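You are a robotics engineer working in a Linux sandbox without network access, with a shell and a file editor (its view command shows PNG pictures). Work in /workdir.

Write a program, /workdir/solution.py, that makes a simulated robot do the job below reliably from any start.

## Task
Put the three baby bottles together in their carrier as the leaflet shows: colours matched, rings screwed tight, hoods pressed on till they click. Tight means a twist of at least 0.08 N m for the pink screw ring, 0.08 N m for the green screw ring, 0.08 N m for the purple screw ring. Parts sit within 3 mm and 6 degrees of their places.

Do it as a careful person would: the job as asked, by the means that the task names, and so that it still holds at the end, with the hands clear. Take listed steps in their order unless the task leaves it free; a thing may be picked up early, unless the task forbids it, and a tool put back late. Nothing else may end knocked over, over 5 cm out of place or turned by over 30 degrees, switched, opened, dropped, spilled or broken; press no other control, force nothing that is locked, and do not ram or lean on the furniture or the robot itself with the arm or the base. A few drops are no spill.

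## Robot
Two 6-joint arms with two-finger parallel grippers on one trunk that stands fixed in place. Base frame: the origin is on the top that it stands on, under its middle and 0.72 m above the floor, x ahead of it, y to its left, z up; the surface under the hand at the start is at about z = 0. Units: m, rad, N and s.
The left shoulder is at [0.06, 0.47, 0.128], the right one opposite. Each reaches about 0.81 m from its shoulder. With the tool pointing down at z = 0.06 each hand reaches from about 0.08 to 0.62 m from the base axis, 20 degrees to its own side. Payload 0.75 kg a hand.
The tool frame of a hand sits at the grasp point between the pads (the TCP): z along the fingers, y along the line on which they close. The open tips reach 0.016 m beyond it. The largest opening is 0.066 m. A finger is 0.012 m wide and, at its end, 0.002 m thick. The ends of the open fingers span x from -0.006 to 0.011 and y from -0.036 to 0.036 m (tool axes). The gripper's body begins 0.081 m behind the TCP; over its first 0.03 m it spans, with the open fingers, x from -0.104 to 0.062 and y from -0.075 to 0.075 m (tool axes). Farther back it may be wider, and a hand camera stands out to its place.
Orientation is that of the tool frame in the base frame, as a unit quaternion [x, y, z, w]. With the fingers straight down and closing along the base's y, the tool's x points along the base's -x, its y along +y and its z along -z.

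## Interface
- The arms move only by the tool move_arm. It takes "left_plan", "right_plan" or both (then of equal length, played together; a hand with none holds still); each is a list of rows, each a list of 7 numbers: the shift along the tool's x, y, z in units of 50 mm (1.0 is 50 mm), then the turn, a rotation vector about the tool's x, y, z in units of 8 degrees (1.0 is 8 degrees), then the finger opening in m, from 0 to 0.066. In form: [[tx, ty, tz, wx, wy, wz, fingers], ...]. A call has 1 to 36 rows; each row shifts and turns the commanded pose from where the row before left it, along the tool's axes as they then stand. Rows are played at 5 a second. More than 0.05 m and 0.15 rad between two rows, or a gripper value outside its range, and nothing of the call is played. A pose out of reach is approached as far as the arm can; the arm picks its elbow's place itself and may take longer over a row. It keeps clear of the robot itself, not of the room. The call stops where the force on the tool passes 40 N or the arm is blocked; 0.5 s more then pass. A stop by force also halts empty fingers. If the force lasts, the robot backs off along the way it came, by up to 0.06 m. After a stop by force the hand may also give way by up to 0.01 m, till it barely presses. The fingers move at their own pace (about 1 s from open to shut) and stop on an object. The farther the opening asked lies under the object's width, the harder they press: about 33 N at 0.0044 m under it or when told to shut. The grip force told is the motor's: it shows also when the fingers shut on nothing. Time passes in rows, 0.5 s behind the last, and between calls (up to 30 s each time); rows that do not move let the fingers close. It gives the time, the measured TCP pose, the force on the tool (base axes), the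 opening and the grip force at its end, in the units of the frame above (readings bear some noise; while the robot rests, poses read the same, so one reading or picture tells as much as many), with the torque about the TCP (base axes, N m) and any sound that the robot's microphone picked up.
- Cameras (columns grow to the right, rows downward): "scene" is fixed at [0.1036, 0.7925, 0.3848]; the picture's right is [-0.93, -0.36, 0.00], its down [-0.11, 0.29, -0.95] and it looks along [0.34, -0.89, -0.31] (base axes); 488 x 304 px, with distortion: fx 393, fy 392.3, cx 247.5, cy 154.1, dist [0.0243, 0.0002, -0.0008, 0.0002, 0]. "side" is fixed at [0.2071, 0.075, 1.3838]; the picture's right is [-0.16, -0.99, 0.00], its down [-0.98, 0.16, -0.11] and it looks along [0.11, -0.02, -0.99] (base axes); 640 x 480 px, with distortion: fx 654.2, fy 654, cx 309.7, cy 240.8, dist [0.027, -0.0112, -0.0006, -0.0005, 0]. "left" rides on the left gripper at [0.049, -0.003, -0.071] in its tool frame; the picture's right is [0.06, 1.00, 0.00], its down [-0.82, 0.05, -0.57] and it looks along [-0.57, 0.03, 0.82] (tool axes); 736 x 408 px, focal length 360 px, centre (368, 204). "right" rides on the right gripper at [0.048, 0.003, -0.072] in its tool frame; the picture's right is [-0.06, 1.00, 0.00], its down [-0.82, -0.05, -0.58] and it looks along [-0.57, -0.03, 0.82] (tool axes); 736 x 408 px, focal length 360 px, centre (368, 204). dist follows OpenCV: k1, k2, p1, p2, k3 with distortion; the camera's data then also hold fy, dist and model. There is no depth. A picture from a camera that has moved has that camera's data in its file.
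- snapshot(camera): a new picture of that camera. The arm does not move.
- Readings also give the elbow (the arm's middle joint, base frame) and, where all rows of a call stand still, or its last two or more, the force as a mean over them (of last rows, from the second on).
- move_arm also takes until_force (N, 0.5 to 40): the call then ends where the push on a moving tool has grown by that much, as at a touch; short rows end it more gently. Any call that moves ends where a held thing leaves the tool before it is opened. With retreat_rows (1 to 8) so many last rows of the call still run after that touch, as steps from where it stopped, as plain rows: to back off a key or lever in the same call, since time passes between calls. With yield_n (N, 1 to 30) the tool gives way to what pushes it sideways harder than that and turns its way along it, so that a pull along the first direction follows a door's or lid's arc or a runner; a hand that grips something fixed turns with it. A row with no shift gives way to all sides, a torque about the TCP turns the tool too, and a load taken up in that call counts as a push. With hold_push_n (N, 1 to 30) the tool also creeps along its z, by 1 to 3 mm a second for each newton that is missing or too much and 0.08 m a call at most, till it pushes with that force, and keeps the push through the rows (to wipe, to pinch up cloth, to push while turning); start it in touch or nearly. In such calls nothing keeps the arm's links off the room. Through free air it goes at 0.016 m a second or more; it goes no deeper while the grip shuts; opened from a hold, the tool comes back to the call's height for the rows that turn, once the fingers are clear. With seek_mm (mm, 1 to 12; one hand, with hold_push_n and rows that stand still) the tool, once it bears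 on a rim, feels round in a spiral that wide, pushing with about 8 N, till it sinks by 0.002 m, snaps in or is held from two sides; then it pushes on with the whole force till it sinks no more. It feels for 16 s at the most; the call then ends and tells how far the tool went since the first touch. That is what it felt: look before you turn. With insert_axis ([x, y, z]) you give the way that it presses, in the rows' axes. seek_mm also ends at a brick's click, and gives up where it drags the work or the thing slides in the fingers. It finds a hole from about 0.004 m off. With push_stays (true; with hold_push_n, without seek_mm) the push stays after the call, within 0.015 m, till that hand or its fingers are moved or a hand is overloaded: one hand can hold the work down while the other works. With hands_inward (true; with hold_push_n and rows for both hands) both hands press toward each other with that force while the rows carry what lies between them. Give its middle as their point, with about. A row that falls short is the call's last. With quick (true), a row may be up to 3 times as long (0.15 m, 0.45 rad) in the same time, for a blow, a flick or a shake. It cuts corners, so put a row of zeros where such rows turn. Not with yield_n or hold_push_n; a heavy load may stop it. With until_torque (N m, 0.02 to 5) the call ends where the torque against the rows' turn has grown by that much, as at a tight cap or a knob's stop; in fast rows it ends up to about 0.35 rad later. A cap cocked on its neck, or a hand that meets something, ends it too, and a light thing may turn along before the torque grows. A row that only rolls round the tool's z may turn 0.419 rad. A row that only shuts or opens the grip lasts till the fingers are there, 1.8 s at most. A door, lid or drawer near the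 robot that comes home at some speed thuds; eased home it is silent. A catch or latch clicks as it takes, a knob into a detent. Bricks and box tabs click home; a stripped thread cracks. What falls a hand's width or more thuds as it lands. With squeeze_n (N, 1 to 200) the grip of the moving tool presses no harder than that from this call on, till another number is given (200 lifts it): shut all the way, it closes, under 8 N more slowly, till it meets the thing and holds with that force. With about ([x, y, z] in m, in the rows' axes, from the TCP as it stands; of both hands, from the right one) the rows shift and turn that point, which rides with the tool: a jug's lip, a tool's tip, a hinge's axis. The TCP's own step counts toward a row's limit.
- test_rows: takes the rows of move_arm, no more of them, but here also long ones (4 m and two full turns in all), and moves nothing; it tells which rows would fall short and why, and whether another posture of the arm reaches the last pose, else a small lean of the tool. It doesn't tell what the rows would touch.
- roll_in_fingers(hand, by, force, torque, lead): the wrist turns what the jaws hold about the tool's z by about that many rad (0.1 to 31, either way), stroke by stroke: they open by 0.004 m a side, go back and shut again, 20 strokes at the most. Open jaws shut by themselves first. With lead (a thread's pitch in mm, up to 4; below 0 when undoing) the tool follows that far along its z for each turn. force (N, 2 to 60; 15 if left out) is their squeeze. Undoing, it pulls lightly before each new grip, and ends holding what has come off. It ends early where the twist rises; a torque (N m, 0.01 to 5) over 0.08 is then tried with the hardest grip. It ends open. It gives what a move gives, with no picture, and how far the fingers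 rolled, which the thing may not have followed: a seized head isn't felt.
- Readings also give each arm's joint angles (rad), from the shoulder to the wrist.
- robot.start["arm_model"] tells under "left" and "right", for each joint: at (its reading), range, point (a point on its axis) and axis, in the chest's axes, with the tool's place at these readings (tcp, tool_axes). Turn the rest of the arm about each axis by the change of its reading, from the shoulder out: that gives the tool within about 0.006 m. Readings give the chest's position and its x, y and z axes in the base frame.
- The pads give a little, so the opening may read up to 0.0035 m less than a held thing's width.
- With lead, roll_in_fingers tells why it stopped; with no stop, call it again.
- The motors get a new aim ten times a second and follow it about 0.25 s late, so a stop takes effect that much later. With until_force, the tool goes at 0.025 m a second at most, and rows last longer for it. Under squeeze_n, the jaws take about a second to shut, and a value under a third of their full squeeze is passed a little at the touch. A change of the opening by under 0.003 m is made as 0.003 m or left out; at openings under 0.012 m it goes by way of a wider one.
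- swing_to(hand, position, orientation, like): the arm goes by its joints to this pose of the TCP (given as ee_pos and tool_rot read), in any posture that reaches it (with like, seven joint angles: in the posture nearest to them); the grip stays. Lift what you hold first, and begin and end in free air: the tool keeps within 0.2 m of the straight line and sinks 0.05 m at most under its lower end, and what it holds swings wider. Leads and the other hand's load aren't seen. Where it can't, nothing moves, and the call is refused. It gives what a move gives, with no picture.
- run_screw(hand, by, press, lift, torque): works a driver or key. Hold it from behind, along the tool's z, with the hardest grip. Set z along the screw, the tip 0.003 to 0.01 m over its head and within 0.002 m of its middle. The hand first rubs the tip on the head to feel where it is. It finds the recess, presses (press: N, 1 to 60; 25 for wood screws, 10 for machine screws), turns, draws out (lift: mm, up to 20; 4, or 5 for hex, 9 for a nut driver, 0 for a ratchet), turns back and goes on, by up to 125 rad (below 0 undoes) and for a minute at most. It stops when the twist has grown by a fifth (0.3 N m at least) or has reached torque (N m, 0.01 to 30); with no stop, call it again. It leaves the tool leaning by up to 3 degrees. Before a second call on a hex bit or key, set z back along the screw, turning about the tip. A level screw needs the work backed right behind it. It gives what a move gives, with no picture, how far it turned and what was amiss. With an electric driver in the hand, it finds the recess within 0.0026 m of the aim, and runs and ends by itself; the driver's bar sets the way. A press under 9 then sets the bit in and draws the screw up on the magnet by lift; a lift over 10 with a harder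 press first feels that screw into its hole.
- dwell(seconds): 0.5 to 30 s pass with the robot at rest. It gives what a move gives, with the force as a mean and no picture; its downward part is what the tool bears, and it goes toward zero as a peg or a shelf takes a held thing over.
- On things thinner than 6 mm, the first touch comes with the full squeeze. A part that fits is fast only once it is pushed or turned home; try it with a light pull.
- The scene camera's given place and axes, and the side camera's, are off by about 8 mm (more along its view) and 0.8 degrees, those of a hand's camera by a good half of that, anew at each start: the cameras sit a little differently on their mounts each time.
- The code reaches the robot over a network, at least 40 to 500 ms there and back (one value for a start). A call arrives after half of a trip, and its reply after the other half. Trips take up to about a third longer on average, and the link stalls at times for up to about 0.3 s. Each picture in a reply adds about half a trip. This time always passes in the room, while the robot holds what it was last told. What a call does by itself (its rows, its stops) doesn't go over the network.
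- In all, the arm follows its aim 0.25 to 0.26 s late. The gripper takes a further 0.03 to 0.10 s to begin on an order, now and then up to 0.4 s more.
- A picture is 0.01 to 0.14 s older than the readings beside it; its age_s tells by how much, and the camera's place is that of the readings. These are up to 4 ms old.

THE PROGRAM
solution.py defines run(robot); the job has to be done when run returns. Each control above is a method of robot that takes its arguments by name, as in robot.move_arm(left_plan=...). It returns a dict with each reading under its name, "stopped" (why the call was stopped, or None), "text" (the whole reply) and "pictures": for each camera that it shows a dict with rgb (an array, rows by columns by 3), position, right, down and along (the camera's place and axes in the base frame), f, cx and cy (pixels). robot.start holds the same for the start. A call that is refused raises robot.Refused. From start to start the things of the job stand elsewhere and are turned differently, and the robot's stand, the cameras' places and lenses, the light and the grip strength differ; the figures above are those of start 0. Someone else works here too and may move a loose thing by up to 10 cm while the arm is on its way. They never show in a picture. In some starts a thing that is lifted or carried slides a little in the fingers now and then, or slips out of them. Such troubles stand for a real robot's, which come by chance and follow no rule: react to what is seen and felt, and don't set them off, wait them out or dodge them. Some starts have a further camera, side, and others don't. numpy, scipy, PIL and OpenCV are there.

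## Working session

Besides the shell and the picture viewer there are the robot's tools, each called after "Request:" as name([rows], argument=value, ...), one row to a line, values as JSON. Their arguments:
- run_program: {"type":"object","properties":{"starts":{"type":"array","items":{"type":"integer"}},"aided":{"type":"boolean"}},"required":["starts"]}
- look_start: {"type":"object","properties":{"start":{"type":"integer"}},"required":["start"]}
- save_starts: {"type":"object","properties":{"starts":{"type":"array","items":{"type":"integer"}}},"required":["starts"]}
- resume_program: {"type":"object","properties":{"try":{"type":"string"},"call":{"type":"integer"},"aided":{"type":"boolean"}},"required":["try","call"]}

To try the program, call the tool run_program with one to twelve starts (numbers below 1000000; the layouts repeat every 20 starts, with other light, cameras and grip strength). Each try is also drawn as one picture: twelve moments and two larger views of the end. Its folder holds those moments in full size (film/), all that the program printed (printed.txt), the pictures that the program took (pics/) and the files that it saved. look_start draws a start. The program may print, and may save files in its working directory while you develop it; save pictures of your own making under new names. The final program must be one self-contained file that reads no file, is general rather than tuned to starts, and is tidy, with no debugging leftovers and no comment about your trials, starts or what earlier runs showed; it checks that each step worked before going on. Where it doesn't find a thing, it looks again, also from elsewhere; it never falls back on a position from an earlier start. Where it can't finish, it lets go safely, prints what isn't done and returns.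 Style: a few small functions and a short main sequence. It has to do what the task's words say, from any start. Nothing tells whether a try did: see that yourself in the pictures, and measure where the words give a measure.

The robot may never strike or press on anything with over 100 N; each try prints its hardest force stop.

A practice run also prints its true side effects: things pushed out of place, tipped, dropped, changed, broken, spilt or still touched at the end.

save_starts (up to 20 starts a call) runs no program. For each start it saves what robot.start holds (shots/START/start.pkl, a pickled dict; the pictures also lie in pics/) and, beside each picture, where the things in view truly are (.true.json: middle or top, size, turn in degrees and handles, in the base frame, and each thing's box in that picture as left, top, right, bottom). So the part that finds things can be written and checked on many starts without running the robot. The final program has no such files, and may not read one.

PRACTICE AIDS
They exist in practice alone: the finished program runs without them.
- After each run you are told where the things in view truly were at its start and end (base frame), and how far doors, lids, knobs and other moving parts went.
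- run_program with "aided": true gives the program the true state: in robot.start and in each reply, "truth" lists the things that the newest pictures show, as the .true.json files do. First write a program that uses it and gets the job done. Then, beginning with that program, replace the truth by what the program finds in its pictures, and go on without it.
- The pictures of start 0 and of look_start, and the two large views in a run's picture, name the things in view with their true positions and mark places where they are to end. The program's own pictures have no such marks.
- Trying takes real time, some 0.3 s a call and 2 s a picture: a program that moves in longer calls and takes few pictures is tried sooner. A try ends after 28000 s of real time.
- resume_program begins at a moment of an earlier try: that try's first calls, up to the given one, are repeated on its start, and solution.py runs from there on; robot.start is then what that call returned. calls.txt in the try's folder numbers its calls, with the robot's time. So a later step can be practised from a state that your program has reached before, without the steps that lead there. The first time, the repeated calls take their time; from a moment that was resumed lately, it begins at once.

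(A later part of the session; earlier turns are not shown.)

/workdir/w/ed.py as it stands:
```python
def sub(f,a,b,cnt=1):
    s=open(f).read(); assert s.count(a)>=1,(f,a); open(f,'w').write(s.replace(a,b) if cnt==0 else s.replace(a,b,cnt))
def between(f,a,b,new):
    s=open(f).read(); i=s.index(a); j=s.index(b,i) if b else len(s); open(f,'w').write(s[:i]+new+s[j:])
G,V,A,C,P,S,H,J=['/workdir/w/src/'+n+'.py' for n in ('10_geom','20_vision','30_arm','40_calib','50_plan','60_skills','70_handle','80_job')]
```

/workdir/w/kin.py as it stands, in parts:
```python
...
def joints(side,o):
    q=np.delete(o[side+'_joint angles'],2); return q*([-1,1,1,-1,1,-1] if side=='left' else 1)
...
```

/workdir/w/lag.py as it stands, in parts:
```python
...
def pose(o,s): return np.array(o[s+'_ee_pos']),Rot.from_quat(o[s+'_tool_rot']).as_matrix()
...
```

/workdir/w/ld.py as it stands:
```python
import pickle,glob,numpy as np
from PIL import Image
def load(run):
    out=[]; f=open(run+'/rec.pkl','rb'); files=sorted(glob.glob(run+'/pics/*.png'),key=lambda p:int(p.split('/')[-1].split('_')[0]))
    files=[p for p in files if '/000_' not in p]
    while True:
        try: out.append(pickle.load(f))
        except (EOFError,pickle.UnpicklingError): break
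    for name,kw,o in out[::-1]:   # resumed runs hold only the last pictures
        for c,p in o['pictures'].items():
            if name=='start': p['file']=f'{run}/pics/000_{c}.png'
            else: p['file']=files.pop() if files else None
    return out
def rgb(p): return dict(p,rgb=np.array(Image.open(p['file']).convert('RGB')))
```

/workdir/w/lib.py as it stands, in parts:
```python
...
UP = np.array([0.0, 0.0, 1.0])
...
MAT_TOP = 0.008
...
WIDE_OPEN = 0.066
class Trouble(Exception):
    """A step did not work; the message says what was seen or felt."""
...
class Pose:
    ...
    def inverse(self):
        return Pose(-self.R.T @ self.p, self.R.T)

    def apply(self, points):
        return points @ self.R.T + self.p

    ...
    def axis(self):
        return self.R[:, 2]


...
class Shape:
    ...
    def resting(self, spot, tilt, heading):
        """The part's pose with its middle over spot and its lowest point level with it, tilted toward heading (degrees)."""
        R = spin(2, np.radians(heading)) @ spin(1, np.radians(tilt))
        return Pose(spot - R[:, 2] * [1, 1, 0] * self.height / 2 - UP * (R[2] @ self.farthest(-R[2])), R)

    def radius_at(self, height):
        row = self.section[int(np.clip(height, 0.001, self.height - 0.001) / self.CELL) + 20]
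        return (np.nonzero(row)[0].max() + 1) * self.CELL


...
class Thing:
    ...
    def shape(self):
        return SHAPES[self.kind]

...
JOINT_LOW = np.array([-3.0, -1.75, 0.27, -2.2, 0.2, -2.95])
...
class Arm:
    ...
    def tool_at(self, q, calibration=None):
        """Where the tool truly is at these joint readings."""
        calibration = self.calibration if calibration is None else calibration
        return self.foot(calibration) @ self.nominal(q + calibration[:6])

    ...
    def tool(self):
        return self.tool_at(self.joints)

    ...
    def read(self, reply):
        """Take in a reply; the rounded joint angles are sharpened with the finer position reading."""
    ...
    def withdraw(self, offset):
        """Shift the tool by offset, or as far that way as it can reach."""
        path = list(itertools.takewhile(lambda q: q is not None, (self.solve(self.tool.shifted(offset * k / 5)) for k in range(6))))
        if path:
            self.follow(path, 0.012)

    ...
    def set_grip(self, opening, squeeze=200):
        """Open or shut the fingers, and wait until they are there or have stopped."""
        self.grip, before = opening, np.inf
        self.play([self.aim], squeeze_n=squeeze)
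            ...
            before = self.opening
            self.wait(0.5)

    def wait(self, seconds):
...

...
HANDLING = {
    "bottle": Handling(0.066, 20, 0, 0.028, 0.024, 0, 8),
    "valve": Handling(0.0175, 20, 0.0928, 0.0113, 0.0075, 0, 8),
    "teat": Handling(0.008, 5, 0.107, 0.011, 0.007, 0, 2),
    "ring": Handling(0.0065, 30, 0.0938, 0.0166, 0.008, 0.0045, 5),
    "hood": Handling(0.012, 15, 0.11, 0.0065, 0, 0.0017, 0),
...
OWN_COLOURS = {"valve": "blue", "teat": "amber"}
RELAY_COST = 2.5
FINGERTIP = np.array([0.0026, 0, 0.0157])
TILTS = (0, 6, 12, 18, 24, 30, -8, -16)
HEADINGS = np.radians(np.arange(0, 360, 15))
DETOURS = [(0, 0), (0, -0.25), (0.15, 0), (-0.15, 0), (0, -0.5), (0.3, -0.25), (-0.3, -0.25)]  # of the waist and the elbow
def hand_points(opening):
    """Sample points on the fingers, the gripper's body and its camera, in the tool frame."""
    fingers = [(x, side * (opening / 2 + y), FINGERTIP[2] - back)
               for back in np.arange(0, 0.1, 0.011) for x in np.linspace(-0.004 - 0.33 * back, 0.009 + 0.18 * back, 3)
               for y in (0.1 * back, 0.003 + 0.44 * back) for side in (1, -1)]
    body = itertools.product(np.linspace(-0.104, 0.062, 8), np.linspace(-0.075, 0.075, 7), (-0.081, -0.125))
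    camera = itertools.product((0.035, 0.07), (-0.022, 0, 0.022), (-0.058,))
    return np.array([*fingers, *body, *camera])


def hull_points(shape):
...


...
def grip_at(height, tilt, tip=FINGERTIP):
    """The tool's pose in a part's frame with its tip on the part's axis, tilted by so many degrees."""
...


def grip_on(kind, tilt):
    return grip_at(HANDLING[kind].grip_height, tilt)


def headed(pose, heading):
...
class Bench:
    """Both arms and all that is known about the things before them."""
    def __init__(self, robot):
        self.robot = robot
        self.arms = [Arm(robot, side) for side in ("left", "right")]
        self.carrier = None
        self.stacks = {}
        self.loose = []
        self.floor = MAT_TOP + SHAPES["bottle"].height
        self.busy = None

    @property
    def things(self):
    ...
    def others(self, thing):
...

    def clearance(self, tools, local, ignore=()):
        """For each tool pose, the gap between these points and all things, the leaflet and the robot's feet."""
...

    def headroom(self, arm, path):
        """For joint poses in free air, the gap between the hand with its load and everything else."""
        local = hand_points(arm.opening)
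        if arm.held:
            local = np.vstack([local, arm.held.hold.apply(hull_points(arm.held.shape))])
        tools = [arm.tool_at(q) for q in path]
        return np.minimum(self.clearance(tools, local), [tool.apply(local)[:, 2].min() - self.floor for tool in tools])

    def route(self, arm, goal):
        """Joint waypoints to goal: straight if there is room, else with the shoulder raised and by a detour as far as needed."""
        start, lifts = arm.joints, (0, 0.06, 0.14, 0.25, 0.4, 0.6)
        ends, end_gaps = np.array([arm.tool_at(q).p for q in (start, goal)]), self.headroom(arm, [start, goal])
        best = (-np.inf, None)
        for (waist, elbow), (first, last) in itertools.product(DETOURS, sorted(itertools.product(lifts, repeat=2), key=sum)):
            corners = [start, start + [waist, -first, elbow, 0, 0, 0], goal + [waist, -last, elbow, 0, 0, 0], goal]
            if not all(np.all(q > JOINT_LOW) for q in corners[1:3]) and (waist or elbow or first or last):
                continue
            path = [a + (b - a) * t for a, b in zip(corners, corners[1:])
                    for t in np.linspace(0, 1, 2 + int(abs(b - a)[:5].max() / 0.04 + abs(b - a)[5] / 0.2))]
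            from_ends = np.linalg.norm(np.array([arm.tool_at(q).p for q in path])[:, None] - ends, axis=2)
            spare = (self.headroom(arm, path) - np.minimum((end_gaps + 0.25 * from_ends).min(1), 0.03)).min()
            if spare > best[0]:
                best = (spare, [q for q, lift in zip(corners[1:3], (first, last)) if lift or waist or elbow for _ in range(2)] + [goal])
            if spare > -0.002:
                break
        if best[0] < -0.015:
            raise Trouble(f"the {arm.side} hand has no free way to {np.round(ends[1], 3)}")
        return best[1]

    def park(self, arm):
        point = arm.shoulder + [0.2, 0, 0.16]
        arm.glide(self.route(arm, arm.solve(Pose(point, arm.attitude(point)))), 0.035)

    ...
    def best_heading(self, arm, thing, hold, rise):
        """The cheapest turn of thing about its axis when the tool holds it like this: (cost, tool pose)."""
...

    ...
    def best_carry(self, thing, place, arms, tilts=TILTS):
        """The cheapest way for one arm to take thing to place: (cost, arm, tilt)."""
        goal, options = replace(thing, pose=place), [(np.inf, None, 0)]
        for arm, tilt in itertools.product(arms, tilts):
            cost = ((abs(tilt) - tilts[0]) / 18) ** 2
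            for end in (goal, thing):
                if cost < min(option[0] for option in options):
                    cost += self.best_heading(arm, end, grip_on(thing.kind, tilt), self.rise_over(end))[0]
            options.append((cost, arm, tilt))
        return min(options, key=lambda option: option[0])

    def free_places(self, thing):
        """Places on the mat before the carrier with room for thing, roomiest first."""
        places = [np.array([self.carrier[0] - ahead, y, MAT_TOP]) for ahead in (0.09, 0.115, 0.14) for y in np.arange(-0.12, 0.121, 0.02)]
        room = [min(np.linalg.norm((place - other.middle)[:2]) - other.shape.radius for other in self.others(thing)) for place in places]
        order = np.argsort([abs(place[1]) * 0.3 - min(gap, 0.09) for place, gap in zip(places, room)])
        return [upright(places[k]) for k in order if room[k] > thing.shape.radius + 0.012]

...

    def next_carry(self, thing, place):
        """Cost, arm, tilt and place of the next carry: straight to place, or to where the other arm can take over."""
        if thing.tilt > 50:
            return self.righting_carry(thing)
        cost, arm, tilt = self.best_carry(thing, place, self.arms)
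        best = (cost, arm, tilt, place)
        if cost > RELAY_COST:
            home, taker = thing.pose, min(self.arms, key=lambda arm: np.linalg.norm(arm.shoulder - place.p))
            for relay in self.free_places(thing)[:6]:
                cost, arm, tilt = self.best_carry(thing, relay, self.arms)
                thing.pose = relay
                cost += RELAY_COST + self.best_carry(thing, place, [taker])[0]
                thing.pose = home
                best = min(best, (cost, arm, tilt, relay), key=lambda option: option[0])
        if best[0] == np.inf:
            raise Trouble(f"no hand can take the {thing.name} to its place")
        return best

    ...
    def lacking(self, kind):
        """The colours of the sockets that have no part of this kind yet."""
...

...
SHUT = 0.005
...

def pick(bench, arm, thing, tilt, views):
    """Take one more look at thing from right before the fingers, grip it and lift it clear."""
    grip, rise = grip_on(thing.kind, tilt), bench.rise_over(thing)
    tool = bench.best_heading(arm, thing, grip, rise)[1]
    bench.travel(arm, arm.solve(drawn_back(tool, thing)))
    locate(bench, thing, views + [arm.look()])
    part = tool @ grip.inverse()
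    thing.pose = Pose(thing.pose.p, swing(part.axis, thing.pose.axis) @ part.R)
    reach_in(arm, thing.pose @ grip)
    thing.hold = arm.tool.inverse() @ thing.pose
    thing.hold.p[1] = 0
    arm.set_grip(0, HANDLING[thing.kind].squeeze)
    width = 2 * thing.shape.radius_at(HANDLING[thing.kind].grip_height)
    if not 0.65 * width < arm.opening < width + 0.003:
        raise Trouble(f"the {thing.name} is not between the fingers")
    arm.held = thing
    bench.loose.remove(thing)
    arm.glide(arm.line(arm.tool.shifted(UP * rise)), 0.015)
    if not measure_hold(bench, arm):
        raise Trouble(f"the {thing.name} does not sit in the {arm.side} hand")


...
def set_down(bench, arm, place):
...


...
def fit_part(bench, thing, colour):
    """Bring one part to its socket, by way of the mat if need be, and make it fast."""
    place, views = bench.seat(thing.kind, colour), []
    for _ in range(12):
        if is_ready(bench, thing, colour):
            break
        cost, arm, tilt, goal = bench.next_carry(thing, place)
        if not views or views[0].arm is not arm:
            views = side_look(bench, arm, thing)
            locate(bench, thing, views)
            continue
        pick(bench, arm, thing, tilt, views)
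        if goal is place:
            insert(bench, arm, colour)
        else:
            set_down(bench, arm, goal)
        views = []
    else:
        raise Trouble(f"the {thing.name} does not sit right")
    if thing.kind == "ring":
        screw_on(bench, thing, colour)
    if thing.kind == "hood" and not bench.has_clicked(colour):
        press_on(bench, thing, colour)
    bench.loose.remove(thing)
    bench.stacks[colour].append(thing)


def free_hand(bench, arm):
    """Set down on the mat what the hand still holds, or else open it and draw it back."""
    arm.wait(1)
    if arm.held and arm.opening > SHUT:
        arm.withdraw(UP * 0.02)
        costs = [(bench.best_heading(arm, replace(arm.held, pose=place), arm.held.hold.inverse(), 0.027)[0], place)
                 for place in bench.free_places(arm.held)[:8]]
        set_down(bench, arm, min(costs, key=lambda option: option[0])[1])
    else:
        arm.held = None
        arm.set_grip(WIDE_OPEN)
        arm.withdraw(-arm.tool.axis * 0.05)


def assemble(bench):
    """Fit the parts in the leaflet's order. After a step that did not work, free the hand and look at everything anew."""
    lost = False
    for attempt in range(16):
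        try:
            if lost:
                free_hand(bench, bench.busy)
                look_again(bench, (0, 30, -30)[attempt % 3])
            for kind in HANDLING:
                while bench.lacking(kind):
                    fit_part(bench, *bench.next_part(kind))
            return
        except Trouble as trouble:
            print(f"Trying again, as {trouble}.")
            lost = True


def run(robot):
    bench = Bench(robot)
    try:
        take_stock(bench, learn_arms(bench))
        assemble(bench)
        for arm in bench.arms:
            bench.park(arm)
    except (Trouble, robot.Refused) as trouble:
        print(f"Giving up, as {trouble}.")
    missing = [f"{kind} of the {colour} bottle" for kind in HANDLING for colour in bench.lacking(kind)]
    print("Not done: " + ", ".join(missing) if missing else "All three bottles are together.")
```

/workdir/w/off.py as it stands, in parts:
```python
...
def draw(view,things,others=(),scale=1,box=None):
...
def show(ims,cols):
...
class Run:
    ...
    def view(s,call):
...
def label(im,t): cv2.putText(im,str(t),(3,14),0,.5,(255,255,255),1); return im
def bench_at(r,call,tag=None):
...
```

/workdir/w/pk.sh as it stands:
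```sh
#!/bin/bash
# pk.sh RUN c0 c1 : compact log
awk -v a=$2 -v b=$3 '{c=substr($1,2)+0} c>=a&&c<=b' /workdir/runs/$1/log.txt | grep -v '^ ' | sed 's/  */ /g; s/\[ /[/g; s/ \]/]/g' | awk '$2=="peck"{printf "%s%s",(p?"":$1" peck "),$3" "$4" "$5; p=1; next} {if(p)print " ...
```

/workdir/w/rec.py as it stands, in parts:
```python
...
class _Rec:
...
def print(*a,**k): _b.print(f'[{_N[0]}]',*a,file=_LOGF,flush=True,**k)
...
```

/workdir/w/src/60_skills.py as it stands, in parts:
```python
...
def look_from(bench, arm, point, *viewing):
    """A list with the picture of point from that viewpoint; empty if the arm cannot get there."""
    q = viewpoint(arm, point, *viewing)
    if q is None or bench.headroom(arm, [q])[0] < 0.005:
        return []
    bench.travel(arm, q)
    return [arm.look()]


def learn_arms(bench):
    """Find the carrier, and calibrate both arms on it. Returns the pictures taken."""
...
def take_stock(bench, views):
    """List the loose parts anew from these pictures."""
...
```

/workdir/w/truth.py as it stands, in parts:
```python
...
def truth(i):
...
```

```bash
cd /workdir; w/pk.sh 029_start16 244 2000 170 | grep -v 'found\|on stack\|peck\|push\|turn \|stroke\|at grip\|gripped\|SEAT' | cut -c1-130 | head -170
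```

```text
[247] locate blue valve 0.91 [236.4 229.1 9.6] moved [0.2 0.8 1.4] 0.2
[247] TOPPLE blue valve 100 left -50
[249] locate blue valve 0.91 [236.5 228.8 9.2] moved [0.2 -0.2 -0.4] 0.1
[260] Trying again, as the blue valve is not between the fingers.
[288] missing []
[291] locate blue valve 0.9 [247. 240. 9.6] moved [0.2 0.7 0.2] 0.2
[291] CARRY blue valve to green left 12 0.7 direct
[293] locate blue valve 0.91 [246.9 240. 9.6] moved [-0.1 -0. -0.] 0.2
[303] hold blue valve 0.86 12.9 [-2.3 -0.2 0.1] 0.2
[305] stack green bottle 0.87 [-0.1 0.5 0.]
[307] hold blue valve 0.84 12.5 [-0.1 0. 0.1] 0.2
[311] lowered [-0.2 0.4 13.8] 0.6
[317] hold blue valve 0.89 12.9 [-0.3 -0.1 -0.3] 1.1
[322] locate blue valve 0.87 [384.8 -12.6 109.] moved [0.4 0.7 0.2] 0.2
[324] locate amber teat 0.9 [294.3 243.9 9.2] moved [0.1 0.4 0.1] 0.2
[324] CARRY amber teat to pink left 0 0.1 direct
[326] locate amber teat 0.91 [294.3 243.9 9.2] moved [-0.1 0. 0.1] 0.3
[333] hold amber teat 0.9 25.0 [-1.3 -0. -0.2] 0.8
[335] stack blue valve 0.89 [0.3 0.2 -0.]
[337] hold amber teat 0.88 25.0 [0. -0. 0.1] 0.1
[344] lowered [0.5 -0.1 14.6] 0.0
[349] hold amber teat 0.9 27.7 [-0.2 -0. -0.2] 0.9
[354] locate amber teat 0.93 [384. 76.7 123.4] moved [-0.6 2. 0.4] 0.2
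[357] locate amber teat 0.92 [147. -18.6 0.8] moved [0.1 0.3 0.9] 0.4
[357] CARRY amber teat to purple right 0 0.3 direct
[359] locate amber teat 0.95 [146.8 -18.9 1.2] moved [-0.2 -0.3 0.4] 0.4
[366] hold amber teat 0.91 24.2 [0.6 -0. 0.3] 0.5
[368] stack blue valve 0.91 [-0.2 0.3 0.]
[370] hold amber teat 0.91 24.2 [0.2 -0. -0.2] 0.1
[372] lowered [0.3 -0.1 15.7] 0.0
[377] hold amber teat 0.91 24.6 [-0.3 0.1 0.4] 0.3
[382] locate amber teat 0.93 [384.4 -101.5 123.4] moved [0.2 -0.2 0.4] 0.3
[385] locate amber teat 0.88 [279.8 -16.5 9.3] moved [-0.8 -0.3 0.1] 0.3
[385] TOPPLE amber teat 95 left 48
[387] locate amber teat 0.92 [280.2 -17.2 8.5] moved [0.4 -0.7 -0.8] 0.3
[395] hold amber teat 0.92 24.6 [1.3 0.1 4.] 0.6
[398] hold amber teat 0.91 24.6 [-0. 0. 0.3] 0.1
[408] lowered [-1.5 1.8 2.5] 95.0
[414] locate amber teat 0.94 [256.5 -6.2 27.3] moved [0.2 4.8 -0.5] 110.4
[417] locate amber teat 0.94 [256.3 -6.4 28.2] moved [-0.2 -0.1 1.] 110.2
[417] CARRY amber teat to green right 72.11966795287546 2.8 [244.4 -7. 14.5]
[419] locate amber teat 0.97 [256.3 -6.2 27.6] moved [-0.1 0.2 -0.6] 109.8
[432] Trying again, as the amber teat is not between the fingers.
[460] missing []
[463] locate amber teat 0.94 [256.7 -5.7 27.4] moved [0. 0.3 0.4] 110.2
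[463] CARRY amber teat to green right 72.08949984604497 2.8 [244.4 -7. 14.5]
[465] locate amber teat 0.97 [256.8 -5.5 27.1] moved [0.1 0.2 -0.4] 109.8
[471] Trying again, as the amber teat is not between the fingers.
[499] missing []
[502] locate amber teat 0.93 [255.9 -5.7 27.3] moved [-0.4 -0.5 -0.3] 110.2
[502] CARRY amber teat to green right 72.11247217157864 2.7 [244.4 -7. 14.5]
[504] locate amber teat 0.97 [256. -5.6 27.3] moved [0.1 0. -0.1] 110.0
[511] Trying again, as the amber teat is not between the fingers.
[539] missing []
[542] locate amber teat 0.93 [256.3 -5.3 27.3] moved [-0.4 -0.5 0.7] 110.2
[542] CARRY amber teat to green right 72.12181987921078 2.8 [244.4 -7. 14.5]
[544] locate amber teat 0.96 [256.3 -5.2 27.1] moved [0. 0.1 -0.3] 109.9
[552] Trying again, as the amber teat is not between the fingers.
[580] missing []
[582] locate amber teat 0.91 [256.1 -5.9 27.4] moved [0.6 0.5 0.5] 110.7
[585] locate amber teat 0.94 [255.5 -6.2 27.4] moved [-0.6 -0.3 -0.] 110.3
[585] CARRY amber teat to green right 72.12704603871879 2.9 [244.4 -7. 14.5]
[587] locate amber teat 0.97 [255.5 -6.2 27.2] moved [0. 0.1 -0.2] 110.0
[594] Trying again, as the amber teat is not between the fingers.
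[622] missing []
[625] locate amber teat 0.94 [256.1 -5.3 27.7] moved [-0.7 -0.6 -0.3] 110.2
[625] CARRY amber teat to green right 72.10262406452617 2.8 [244.4 -7. 14.5]
[627] locate amber teat 0.95 [256.1 -5.2 27.5] moved [0.1 0. -0.1] 109.9
[632] Trying again, as the amber teat is not between the fingers.
[660] missing []
[662] locate amber teat 0.93 [255.4 -4.9 27.5] moved [-0.2 -0.1 -0.] 110.7
[662] CARRY amber teat to green left 72.3469358529054 3.0 [244.4 7. 14.5]
[664] locate amber teat 0.97 [255.4 -5.1 27.1] moved [0. -0.2 -0.4] 110.1
[679] hold amber teat 0.8 29.6 [-1.7 -0.9 6.3] 6.0
[680] TEXT move_arm stopped in row 33 (left hand): the held thing left the tool; the commanded pose is now the measured one
[680] Trying again, as the left arm was stopped: stopped in row 33 (left hand): the held thing left the tool; the commanded pose i
[709] missing []
[712] locate amber teat 0.9 [308.1 41.8 27.4] moved [-0.1 0.8 0.6] 110.5
[712] CARRY amber teat to green left 72.2631478662714 3.4 [249.4 -15. 14.5]
[714] locate amber teat 0.95 [308.6 41.2 26.5] moved [0.6 -0.6 -0.9] 110.1
[727] Trying again, as the amber teat is not between the fingers.
[731] TEXT move_arm heard: thud
[755] missing []
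[758] locate amber teat 0.91 [306.7 41.5 27.5] moved [-0.4 0.2 -0.] 110.4
[758] CARRY amber teat to green left 72.21660373703043 3.6 [249.4 -15. 14.5]
[760] locate amber teat 0.95 [307.3 40.9 26.6] moved [0.6 -0.6 -0.9] 110.2
[769] Trying again, as the amber teat is not between the fingers.
[797] missing []
[799] locate amber teat 0.92 [306.7 41.9 27.3] moved [-0.5 -0.1 0.2] 111.1
[799] CARRY amber teat to green right -65.53865078258475 3.5 [244.4 -7. 14.5]
[801] locate amber teat 0.95 [306.8 41.8 27.1] moved [0.1 -0.1 -0.2] 110.4
[812] Trying again, as the amber teat is not between the fingers.
[840] missing []
[843] locate amber teat 0.9 [312.6 48.8 27.1] moved [-0. 0.2 0.3] 110.8
[843] CARRY amber teat to green right -58.39671397037404 2.9 [244.4 -7. 14.5]
[845] locate amber teat 0.95 [312.5 48.7 27.1] moved [-0.1 -0. 0.] 110.5
[859] hold amber teat 0.81 22.2 [4.9 0.4 -3.6] 4.3
[862] hold amber teat 0.87 22.2 [0.7 -0. -0.7] 0.5
[872] lowered [-2.4 -2.7 4.5] 21.1
[878] locate amber teat 0.78 [241.4 -9. 9.6] moved [1.4 1.6 -7.7] 5.3
[880] locate amber teat 0.91 [241.8 -8.7 9.2] moved [0.4 0.3 -0.4] 0.4
[880] CARRY amber teat to green right 12 0.5 direct
[882] locate amber teat 0.93 [241.8 -8.3 8.7] moved [-0.1 0.4 -0.5] 0.2
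[889] hold amber teat 0.91 25.0 [-0.1 -0. -0.4] 0.6
[891] stack blue valve 0.92 [0. 0.1 0.]
[893] hold amber teat 0.89 25.0 [-0. 0. 0.2] 0.2
[895] lowered [0.1 0.2 15.8] 0.3
[900] hold amber teat 0.91 27.7 [-0. -0.1 -0.2] 0.5
[905] locate amber teat 0.97 [384.9 -11.7 123.3] moved [0.5 1.6 0.3] 0.2
[907] locate purple ring 0.94 [187.1 -180.4 6.] moved [-0.2 0.8 0.4] 11.1
[907] TOPPLE purple ring 88 right 50
[909] locate purple ring 0.91 [187. -180.8 6.5] moved [-0.1 -0.4 0.5] 11.5
[915] hold purple ring 0.84 48.4 [1.3 0.3 -2.7] 0.8
[917] hold purple ring 0.8 48.4 [0.1 0. -0.1] 0.2
[927] lowered [-0.8 0.2 3.8] 88.9
[933] locate purple ring 0.95 [251.7 -6.7 34.3] moved [-0.1 1. -1.9] 89.9
[935] locate purple ring 0.9 [251.9 -6.9 34.5] moved [0.2 -0.2 0.1] 89.9
[935] TOPPLE purple ring 160 right 118
[937] locate purple ring 0.93 [251.9 -6.6 33.9] moved [-0. 0.3 -0.6] 90.1
[951] hold purple ring 0.86 48.8 [-0.7 -0. 0.1] 1.0
[952] TEXT move_arm stopped in row 6 (right hand): the held thing left the tool; the commanded pose is now the measured one
[952] Trying again, as the right arm was stopped: stopped in row 6 (right hand): the held thing left the tool; the commanded pose 
[982] missing []
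[985] locate green ring 0.92 [362.8 -197.2 8.] moved [-0.1 0.1 0.3] 0.2
[985] CARRY green ring to green right -16 1.5 direct
[987] locate green ring 0.97 [362.7 -197.2 8.1] moved [-0. -0.1 0.] 0.0
[995] hold green ring 0.93 48.4 [-0.1 -0. -0.1] 0.7
[997] stack amber teat 0.87 [0. 0.5 -0.]
[999] hold green ring 0.91 48.4 [-0.1 -0. 0.1] 0.2
[1008] lowered [0.4 -0.2 21.] 0.3
[1013] hold green ring 0.87 48.4 [-0.1 -0. 0.] 0.2
[1018] locate green ring 0.93 [383.9 -12.6 113.7] moved [-0.5 0.7 -0.6] 0.7
[1018] SCREW right 6.0 7
[1114] locate green ring 0.88 [383.9 -14.2 109.5] moved [-0. -1.6 -0.3] 0.5
[1116] locate pink ring 0.92 [524.7 -226.6 7.3] moved [-0.2 0.4 0.1] 0.2
[1116] CARRY pink ring to pink right 0 3.4 [244.4 -100. 8.]
[1118] locate pink ring 0.95 [524.6 -226.5 7.5] moved [-0. 0.1 0.1] 0.3
[1126] hold pink ring 0.93 48.8 [0.1 0.1 -0.1] 0.2
[1128] hold pink ring 0.92 48.8 [-0. 0. 0.] 0.1
[1131] lowered [-0.3 0.3 2.6] 0.3
[1137] locate pink ring 0.95 [245.2 -97.8 9.] moved [-0. 0. -0.7] 0.4
[1140] locate pink ring 0.93 [245.1 -97.4 8.9] moved [-0.1 0.5 -0.1] 0.4
[1140] CARRY pink ring to pink left 6 0.4 direct
[1142] locate pink ring 0.95 [245. -97.4 8.8] moved [-0. -0. -0.] 0.5
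[1153] hold pink ring 0.94 48.0 [0.9 -0.2 0.1] 0.0
[1155] stack amber teat 0.0 [0. 0.2 -0.]
[1155] Trying again, as the amber teat is not where it was.
[1159] hold pink ring 0.94 48.0 [0. -0. -0.1] 0.0
[1169] lowered [-0.3 -0.1 3.4] 0.4
[1175] locate pink ring 0.96 [245.6 119.1 9.8] moved [0.1 0.2 -0.2] 0.5
[1200] missing []
[1203] locate pink ring 0.93 [245.6 118.9 9.5] moved [-0.4 0.1 0.1] 0.3
[1203] CARRY pink ring to pink left 0 0.1 direct
[1205] locate pink ring 0.94 [245.4 119.1 9.8] moved [-0.2 0.1 0.2] 0.4
[1211] hold pink ring 0.94 48.0 [0.2 -0. -0.4] 0.1
[1213] stack amber teat 0.0 [0.1 0.2 0.]
[1213] Trying again, as the amber teat is not where it was.
[1217] hold pink ring 0.92 48.0 [0.1 -0. -0.1] 0.1
[1220] lowered [-0.1 -0. 2.7] 0.1
[1226] locate pink ring 0.96 [245.7 118.2 9.4] moved [0. -0.2 -0.8] 0.4
[1251] missing []
[1254] locate pink ring 0.94 [245.6 118.4 9.6] moved [-0.3 0.2 -0.3] 0.4
[1254] CARRY pink ring to pink left 0 0.1 direct
[1256] locate pink ring 0.94 [245.7 118.2 9.5] moved [0.1 -0.3 -0.2] 0.3
[1263] hold pink ring 0.93 48.0 [0.3 -0.1 -0.3] 0.2
[1265] stack amber teat 0.0 [0.1 0.2 0.]
[1265] Trying again, as the amber teat is not where it was.
[1269] hold pink ring 0.91 48.0 [0.1 -0. -0.] 0.1
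[1273] lowered [-0.3 -0.2 2.1] 0.3
[1279] locate pink ring 0.95 [245. 118.7 9.2] moved [0.3 -0.4 -1.2] 0.2
```

```bash
cd /workdir/w; cat > t.py <<'E'
from off import *
r=Run('029_start16'); a=r.arms[0]
b,_=bench_at(r,714); a=b.arms[0]
for c in range(712,734):
    name,kw,o=r.R[c]
    if name=='snapshot': print(c,'snap'); continue
    a.read(o); t=a.tool
    print(c,name,len(kw.get('left_plan',[])),len(kw.get('right_plan',[])),(t.p*1000).round(),t.axis.round(2),a.joints.round(2),round(a.opening*1000),o['left_contact_force'],(b.headroom(a,[a.joints])*1000).round())
print([(t.name,t.pose.p) for t in b.stacks['pink']])
r2=[r.view(c) for c in (712,714,732,734) if r.R[c][0]=='snapshot']
show([label(draw(v,[]),v.call) for v in r2],2)
E
python3 t.py
```

```text
712 snap
713 move_arm 14 0 [284.   8.  59.] [ 0.44  0.49 -0.75] [-1.37  0.97  0.75  0.7   1.83  0.58] 66 [-1.1, 6.3, 2.8] [25.]
714 snap
715 move_arm 4 0 [295.  21.  36.] [ 0.43  0.5  -0.75] [-1.35  0.95  0.87  0.69  1.74  0.55] 66 [5.4, -21.8, -2.8] [4.]
716 move_arm 2 0 [299.  24.  32.] [ 0.43  0.49 -0.75] [-1.34  0.94  0.9   0.69  1.71  0.54] 66 [4.7, -21.3, -3.6] [1.]
717 move_arm 2 0 [300.  22.  37.] [ 0.43  0.49 -0.75] [-1.34  0.94  0.88  0.69  1.72  0.54] 66 [-2.9, 11.2, -0.7] [4.]
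718 move_arm 2 0 [299.  23.  36.] [ 0.43  0.49 -0.76] [-1.34  0.93  0.89  0.69  1.72  0.54] 66 [2.6, -10.2, 0.0] [4.]
719 move_arm 2 0 [299.  23.  36.] [ 0.43  0.49 -0.75] [-1.34  0.93  0.89  0.69  1.72  0.54] 66 [0.4, -3.0, -0.9] [4.]
720 move_arm 2 0 [299.  23.  36.] [ 0.43  0.49 -0.75] [-1.34  0.93  0.89  0.69  1.72  0.54] 66 [0.9, -2.6, -0.6] [4.]
721 move_arm 2 0 [299.  23.  36.] [ 0.43  0.49 -0.75] [-1.34  0.93  0.89  0.69  1.72  0.54] 66 [-0.1, -2.6, -0.7] [4.]
722 move_arm 2 0 [299.  23.  36.] [ 0.43  0.49 -0.75] [-1.34  0.93  0.89  0.69  1.72  0.54] 66 [1.3, -8.9, 0.5] [4.]
723 move_arm 2 0 [299.  23.  36.] [ 0.43  0.49 -0.75] [-1.34  0.93  0.89  0.69  1.72  0.54] 66 [1.6, -8.9, -0.3] [4.]
724 move_arm 2 0 [299.  23.  36.] [ 0.43  0.49 -0.75] [-1.34  0.93  0.89  0.69  1.72  0.54] 66 [1.4, -8.4, 0.2] [4.]
725 move_arm 1 0 [299.  26.  33.] [ 0.43  0.5  -0.75] [-1.34  0.93  0.91  0.69  1.72  0.54] 34 [1.7, -8.0, 0.7] [-4.]
726 dwell 0 0 [299.  26.  33.] [ 0.43  0.5  -0.75] [-1.34  0.93  0.91  0.69  1.71  0.54] 32 [1.5, -8.7, -0.5] [-4.]
727 dwell 0 0 [299.  26.  33.] [ 0.44  0.5  -0.75] [-1.34  0.93  0.91  0.69  1.71  0.54] 32 [1.4, -8.6, -0.1] [-4.]
728 dwell 0 0 [299.  25.  33.] [ 0.44  0.5  -0.75] [-1.34  0.93  0.91  0.69  1.71  0.54] 32 [2.0, -8.0, -0.5] [-4.]
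729 move_arm 1 0 [299.  25.  33.] [ 0.44  0.5  -0.75] [-1.34  0.93  0.91  0.69  1.71  0.54] 66 [2.3, -8.7, -2.2] [1.]
730 move_arm 10 0 [277.   1.  68.] [ 0.44  0.5  -0.75] [-1.39  1.01  0.63  0.71  1.9   0.62] 66 [-3.5, 18.7, 0.3] [34.]
731 move_arm 15 0 [407. 274. 296.] [-0.1   0.06 -0.99] [-0.56  0.25  1.02  0.11  1.98  0.01] 66 [12.7, -7.5, 6.7] [187.]
732 snap
733 move_arm 4 0 [316. 311. 301.] [-0.18  0.11 -0.98] [-0.6  -0.04  1.4   0.1   1.98 -0.  ] 66 [8.8, -6.2, 5.9] [237.]
[('pink socket', array([0.3846, 0.0747, 0.016 ])), ('pink bottle', array([0.3845, 0.0754, 0.0165])), ('blue valve', array([0.3849, 0.0759, 0.1094])), ('amber teat', array([0.384 , 0.0767, 0.1234]))]
```

View /workdir/w/a.png

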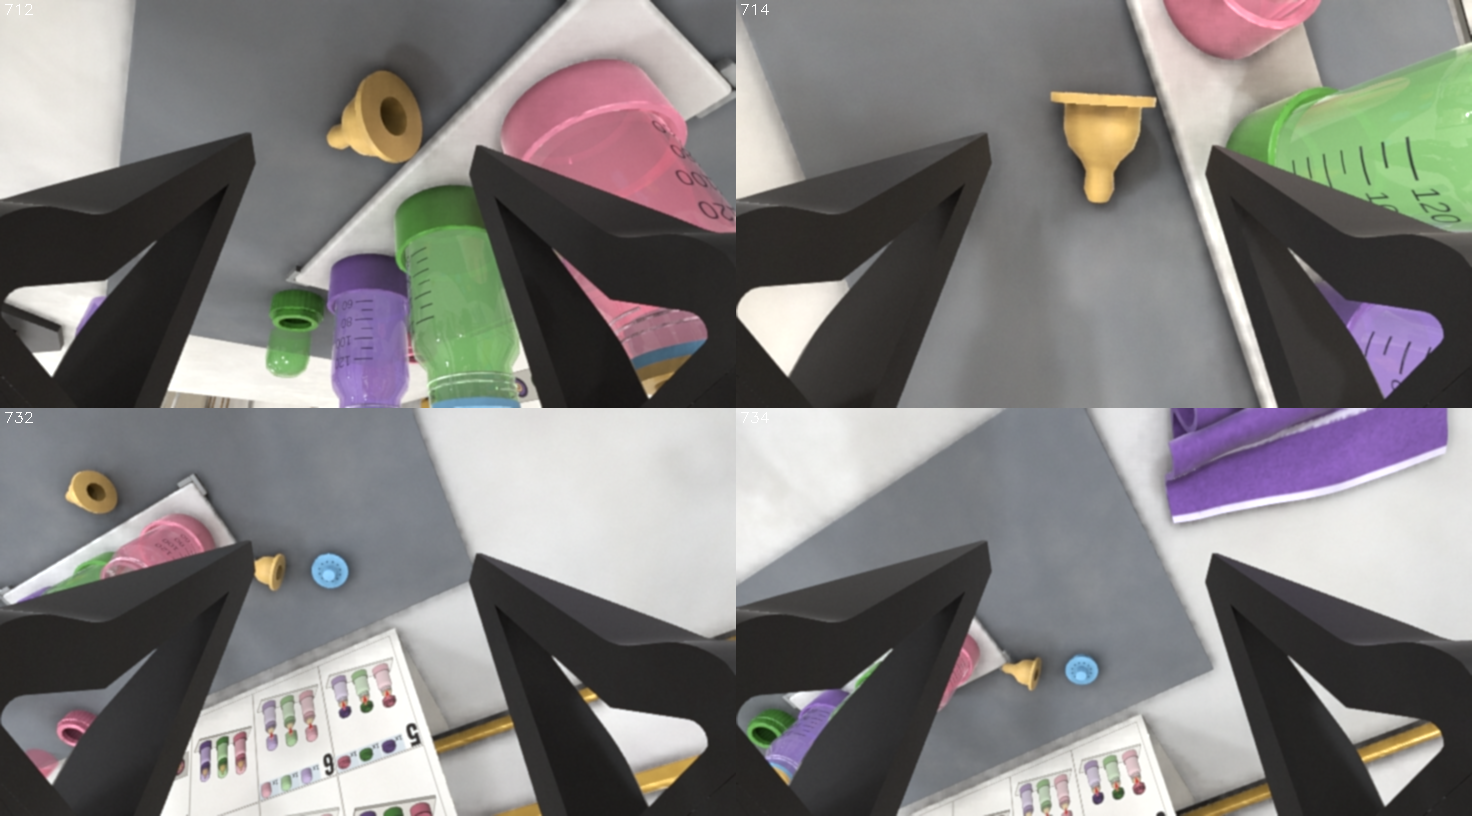

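```bash
cd /workdir/w; python3 -c "
from truth import *
print([t for t in truth(0) if 'carrier' in t['name']])"; python3 - <<'E'
from ed import *
between(P,'    def headroom(','    def park(','''    def headroom(self, arm, path):
        """For each joint pose in free air, the gaps from the hand with its load to the things and to the floor."""
        local = hand_points(arm.opening)
        if arm.held:
            local = np.vstack([local, arm.held.hold.apply(hull_points(arm.held.shape))])
        tools = [arm.tool_at(q) for q in path]
        return np.column_stack([self.clearance(tools, local), [tool.apply(local)[:, 2].min() - self.floor for tool in tools]])

    def route(self, arm, goal):
        """Joint waypoints to goal: straight if there is room, else with the shoulder raised and by a detour as far as needed."""
        start, lifts = arm.joints, (0, 0.06, 0.14, 0.25, 0.4, 0.6)
        ends, end_gaps = np.array([arm.tool_at(q).p for q in (start, goal)]), self.headroom(arm, [start, goal])
        best = (-np.inf, None)
        for (waist, elbow), (first, last) in itertools.product(DETOURS, sorted(itertools.product(lifts, repeat=2), key=sum)):
            corners = [start, start + [waist, -first, elbow, 0, 0, 0], goal + [waist, -last, elbow, 0, 0, 0], goal]
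            corners[1:3] = [np.maximum(q, np.minimum(JOINT_LOW, end)) for q, end in zip(corners[1:3], (start, goal))]
            path = [a + (b - a) * t for a, b in zip(corners, corners[1:])
                    for t in np.linspace(0, 1, 2 + int(abs(b - a)[:5].max() / 0.04 + abs(b - a)[5] / 0.2))]
            from_ends = np.linalg.norm(np.array([arm.tool_at(q).p for q in path])[:, None] - ends, axis=2)
            needed = np.minimum((end_gaps + 0.25 * from_ends[..., None]).min(1), 0.03)
            spare = (self.headroom(arm, path) - needed).min()
            if spare > best[0]:
                best = (spare, [q for q, lift in zip(corners[1:3], (first, last)) if lift or waist or elbow for _ in range(2)] + [goal])
            if spare > -0.002:
                break
        if best[0] < -0.015:
            raise Trouble(f"the {arm.side} hand has no free way to {np.round(ends[1], 3)}")
        return best[1]

''')
sub(S,"bench.headroom(arm, [q])[0] <","bench.headroom(arm, [q]).min() <",0)
sub(P,'''    return np.array([*fingers, *body, *camera])''','''    wrist = itertools.product((-0.03, 0.03), (-0.03, 0.03), (-0.165, -0.21))
    return np.array([*fingers, *body, *camera, *wrist])''')
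sub(P,"the gripper's body and its camera, in","the gripper's body, its camera and the wrist, in")
sub(P,'''def grip_on(kind, tilt):
    return grip_at(HANDLING[kind].grip_height, tilt)
''','''def grip_on(kind, tilt):
    """The grip on a part; fingers that come from its side reach past its axis."""
    return grip_at(HANDLING[kind].grip_height, tilt, FINGERTIP - [0, 0, 0.005 * (abs(tilt) > 55)])
''')
sub(H,'''    width = 2 * thing.shape.radius_at(HANDLING[thing.kind].grip_height)
    if not 0.65 * width < arm.opening < width + 0.003:
''','''    width = 2 * thing.shape.radius_at(HANDLING[thing.kind].grip_height)
    if not 0.65 * width < arm.opening < (2 * thing.shape.radius if thing.tilt > FALLEN else width) + 0.003:
''')
sub(P,"RELAY_COST = 2.5\n","RELAY_COST = 2.5\nFALLEN = 50  # degrees of tilt\n")
sub(P,"if thing.tilt > 50:","if thing.tilt > FALLEN:")
between(P,'    def free_places(','    def next_carry(','''    def free_places(self, thing, tilt=0):
        """Poses for thing with this tilt on the mat before the carrier, roomiest first."""
        spots = [np.array([self.carrier[0] - ahead, y, MAT_TOP]) for ahead in (0.09, 0.115, 0.14) for y in np.arange(-0.12, 0.121, 0.02)]
        room = [min(np.linalg.norm((spot - other.middle)[:2]) - other.shape.radius for other in self.others(thing)) for spot in spots]
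        order = np.argsort([abs(spot[1]) * 0.3 - min(gap, 0.09) for spot, gap in zip(spots, room)])
        roomy = [spots[k] for k in order if room[k] > thing.shape.radius + 0.012][:6]
        return [thing.shape.resting(spot, tilt, heading) for spot in roomy for heading in ((90, 270, 135, 225) if tilt else (0,))]

    def righting_carry(self, thing):
        """A carry to the mat that turns a fallen thing toward upright, or else only lays it where that can be done."""
        for left in [left for left in (0, 20, 40) if thing.tilt - left < 100][:2] + [88, thing.tilt]:
            tilts = [sign * (round(thing.tilt + left) / 2 + extra) for extra in (0, 7, -7) for sign in (1, -1)]
            for place in self.free_places(thing, left):
                cost, arm, tilt = self.best_carry(thing, place, self.arms, tilts)
                if cost < np.inf:
                    return cost, arm, tilt, place
        raise Trouble(f"no hand can stand the {thing.name} up")

''')
sub(P,"for relay in self.free_places(thing)[:6]:","for relay in self.free_places(thing):")
sub(P,"            cost = ((abs(tilt) - tilts[0]) / 18) ** 2\n","            cost = ((abs(tilt) - tilts[0]) / 18) ** 2 + self.setbacks.count((thing.name, arm, tilt))\n")
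sub(P,"        self.busy = None\n","        self.busy = None\n        self.setbacks = []  # the carries that have not worked out: (part's name, arm, tilt)\n")
sub(J,'''        pick(bench, arm, thing, tilt, views)
''','''        bench.setbacks.append((thing.name, arm, tilt))
        pick(bench, arm, thing, tilt, views)
''')
sub(J,'''            set_down(bench, arm, goal)
        views = []
''','''            set_down(bench, arm, goal)
        bench.setbacks.pop()
        views = []
''')
between(J,'def free_hand(','def assemble(','''def free_hand(bench, arm):
    """Set down on the mat what the hand still holds, or else open it and draw it back."""
    arm.wait(1)
    if arm.held and arm.opening > SHUT:
        arm.withdraw(UP * 0.02)
        for place in (place for tilt in (0, 20, 88, 180) for place in bench.free_places(arm.held, tilt)):
            if bench.best_heading(arm, replace(arm.held, pose=place), arm.held.hold.inverse(), 0.027)[0] < np.inf:
                return set_down(bench, arm, place)
    arm.held = None
    arm.set_grip(WIDE_OPEN)
    arm.withdraw(-arm.tool.axis * 0.05)


''')
between(J,'def run(robot):',None,'''def stand_clear(bench):
    for arm in sorted(bench.arms, key=lambda arm: arm is not bench.busy):
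        for step in (free_hand, Bench.park):
            try:
                step(bench, arm)
            except (Trouble, bench.robot.Refused) as trouble:
                print(f"While standing clear, {trouble}.")


def run(robot):
    robot = _Rec(robot)  # dbg
    bench = Bench(robot)
    try:
        take_stock(bench, learn_arms(bench))
        assemble(bench)
    except (Trouble, robot.Refused) as trouble:
        print(f"Giving up, as {trouble}.")
    except Exception: print(traceback.format_exc())  # dbg
    stand_clear(bench)
    missing = [f"{kind} of the {colour} bottle" for kind in HANDLING for colour in bench.lacking(kind)]
    print("Not done: " + ", ".join(missing) if missing else "All three bottles are together.")
''')
E
cat t_plan.py; grep -n "on_stacks" -A12 src/60_skills.py | head -60
```

```text
[{'name': 'bottle carrier', 'centre': [0.385, -0.01, 0.026], 'size': [0.27, 0.09, 0.036], 'yaw': -90.0, 'tilt': 0, 'foot_top_z': [0.008, 0.044], 'box': [272, 195, 401, 251]}]
from off import *
import pickle,json
def bench_of(i):
    st=pickle.load(open(f'/workdir/shots/{i}/start.pkl','rb')); b=Bench(Fake(st)); T=truth(i)
    c=[t for t in T if 'carrier' in t['name']][0]['centre']; b.carrier=np.array([c[0],c[1],0]); b.stacks={s.colour:[s] for s in carrier_sockets(b.carrier)}; b.floor=MAT_TOP
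    for t in T:
        k=t['name'].split()[-1]
        if k in HANDLING:
            R=spin(1,-np.radians(t['tilt'])); th=Thing(k,{'valve':'blue','teat':'amber'}.get(k,t['name'].split()[0]),Pose(np.array(t['centre'])-R[:,2]*SHAPES[k].height/2,R)); b.loose.append(th)
    return b
if __name__=='__main__':
  for i in map(int,sys.argv[1:]):
    b=bench_of(i); out=[]; t0=time.time()
    for kind in HANDLING:
        for colour in (COLOURS[::-1] if kind in('bottle',) else ('green','pink','purple') if kind in ('valve','teat') else COLOURS):
            place=b.seat(kind,colour); C=[t for t in b.loose if t.kind==kind and t.colour in (colour,'blue','amber')]
            if not C: out.append('?'); continue
            th=min(C,key=lambda t:np.linalg.norm(t.pose.p-place.p)); s=''
            try:
              for n in range(3):
                cost,arm,tilt,p=b.next_carry(th,place); th.pose=p; s+=f'{arm.side[0]}{tilt}({cost:.1f})'
                if p is place: break
            except Trouble: s+='FAIL'; th.pose=place
            b.loose.remove(th); b.stacks[colour].append(th); out.append(kind[0]+':'+s)
    print(i,' '.join(out),round(time.time()-t0))
52:def on_stacks(bench, views):
53-    """Candidates for parts that lie on a stack without having been made fast: (agreement, thing)."""
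54-    found = []
55-    for thing in filter(None, map(bench.next_on, COLOURS)):
56-        best = facing(views, thing)
57-        if best:
58-            fit(best, [thing], bench.things, (0.004, 0.004, 0.006, 0.15, 0.15, 0.01), 16, 8)
59-            found.append((agreement(best, thing, bench.things, 1.6), thing))
60-            print("on stack", thing.name, round(found[-1][0], 2), mm(thing.pose.p))  # dbg
61-    return found
62-
63-
64-def take_stock(bench, views):
--
68:    candidates = on_stacks(bench, views)
69-    for fallen, least in ((False, 0.75), (True, 0.63)):
70-        for part in sorted(set(wanted)):
71-            candidates += search(views, *part, wanted.count(part), bench.things, fallen)
72-        for score, thing in sorted(candidates, key=lambda candidate: -candidate[0]):
73-            apart = all(np.linalg.norm((thing.middle - other.middle)[:2]) > 0.03 for other in bench.loose)
74-            if score > least and apart and (thing.kind, thing.colour) in wanted:
75-                wanted.remove((thing.kind, thing.colour))
76-                bench.loose.append(thing)
77-                print("found", thing.name, round(score, 2), mm(thing.middle), deg(thing.pose.axis), fallen)  # dbg
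78-    bench.floor = MAT_TOP
79-    print("missing", wanted)  # dbg
80-    keep("stock", bench, None, views)  # dbg
```

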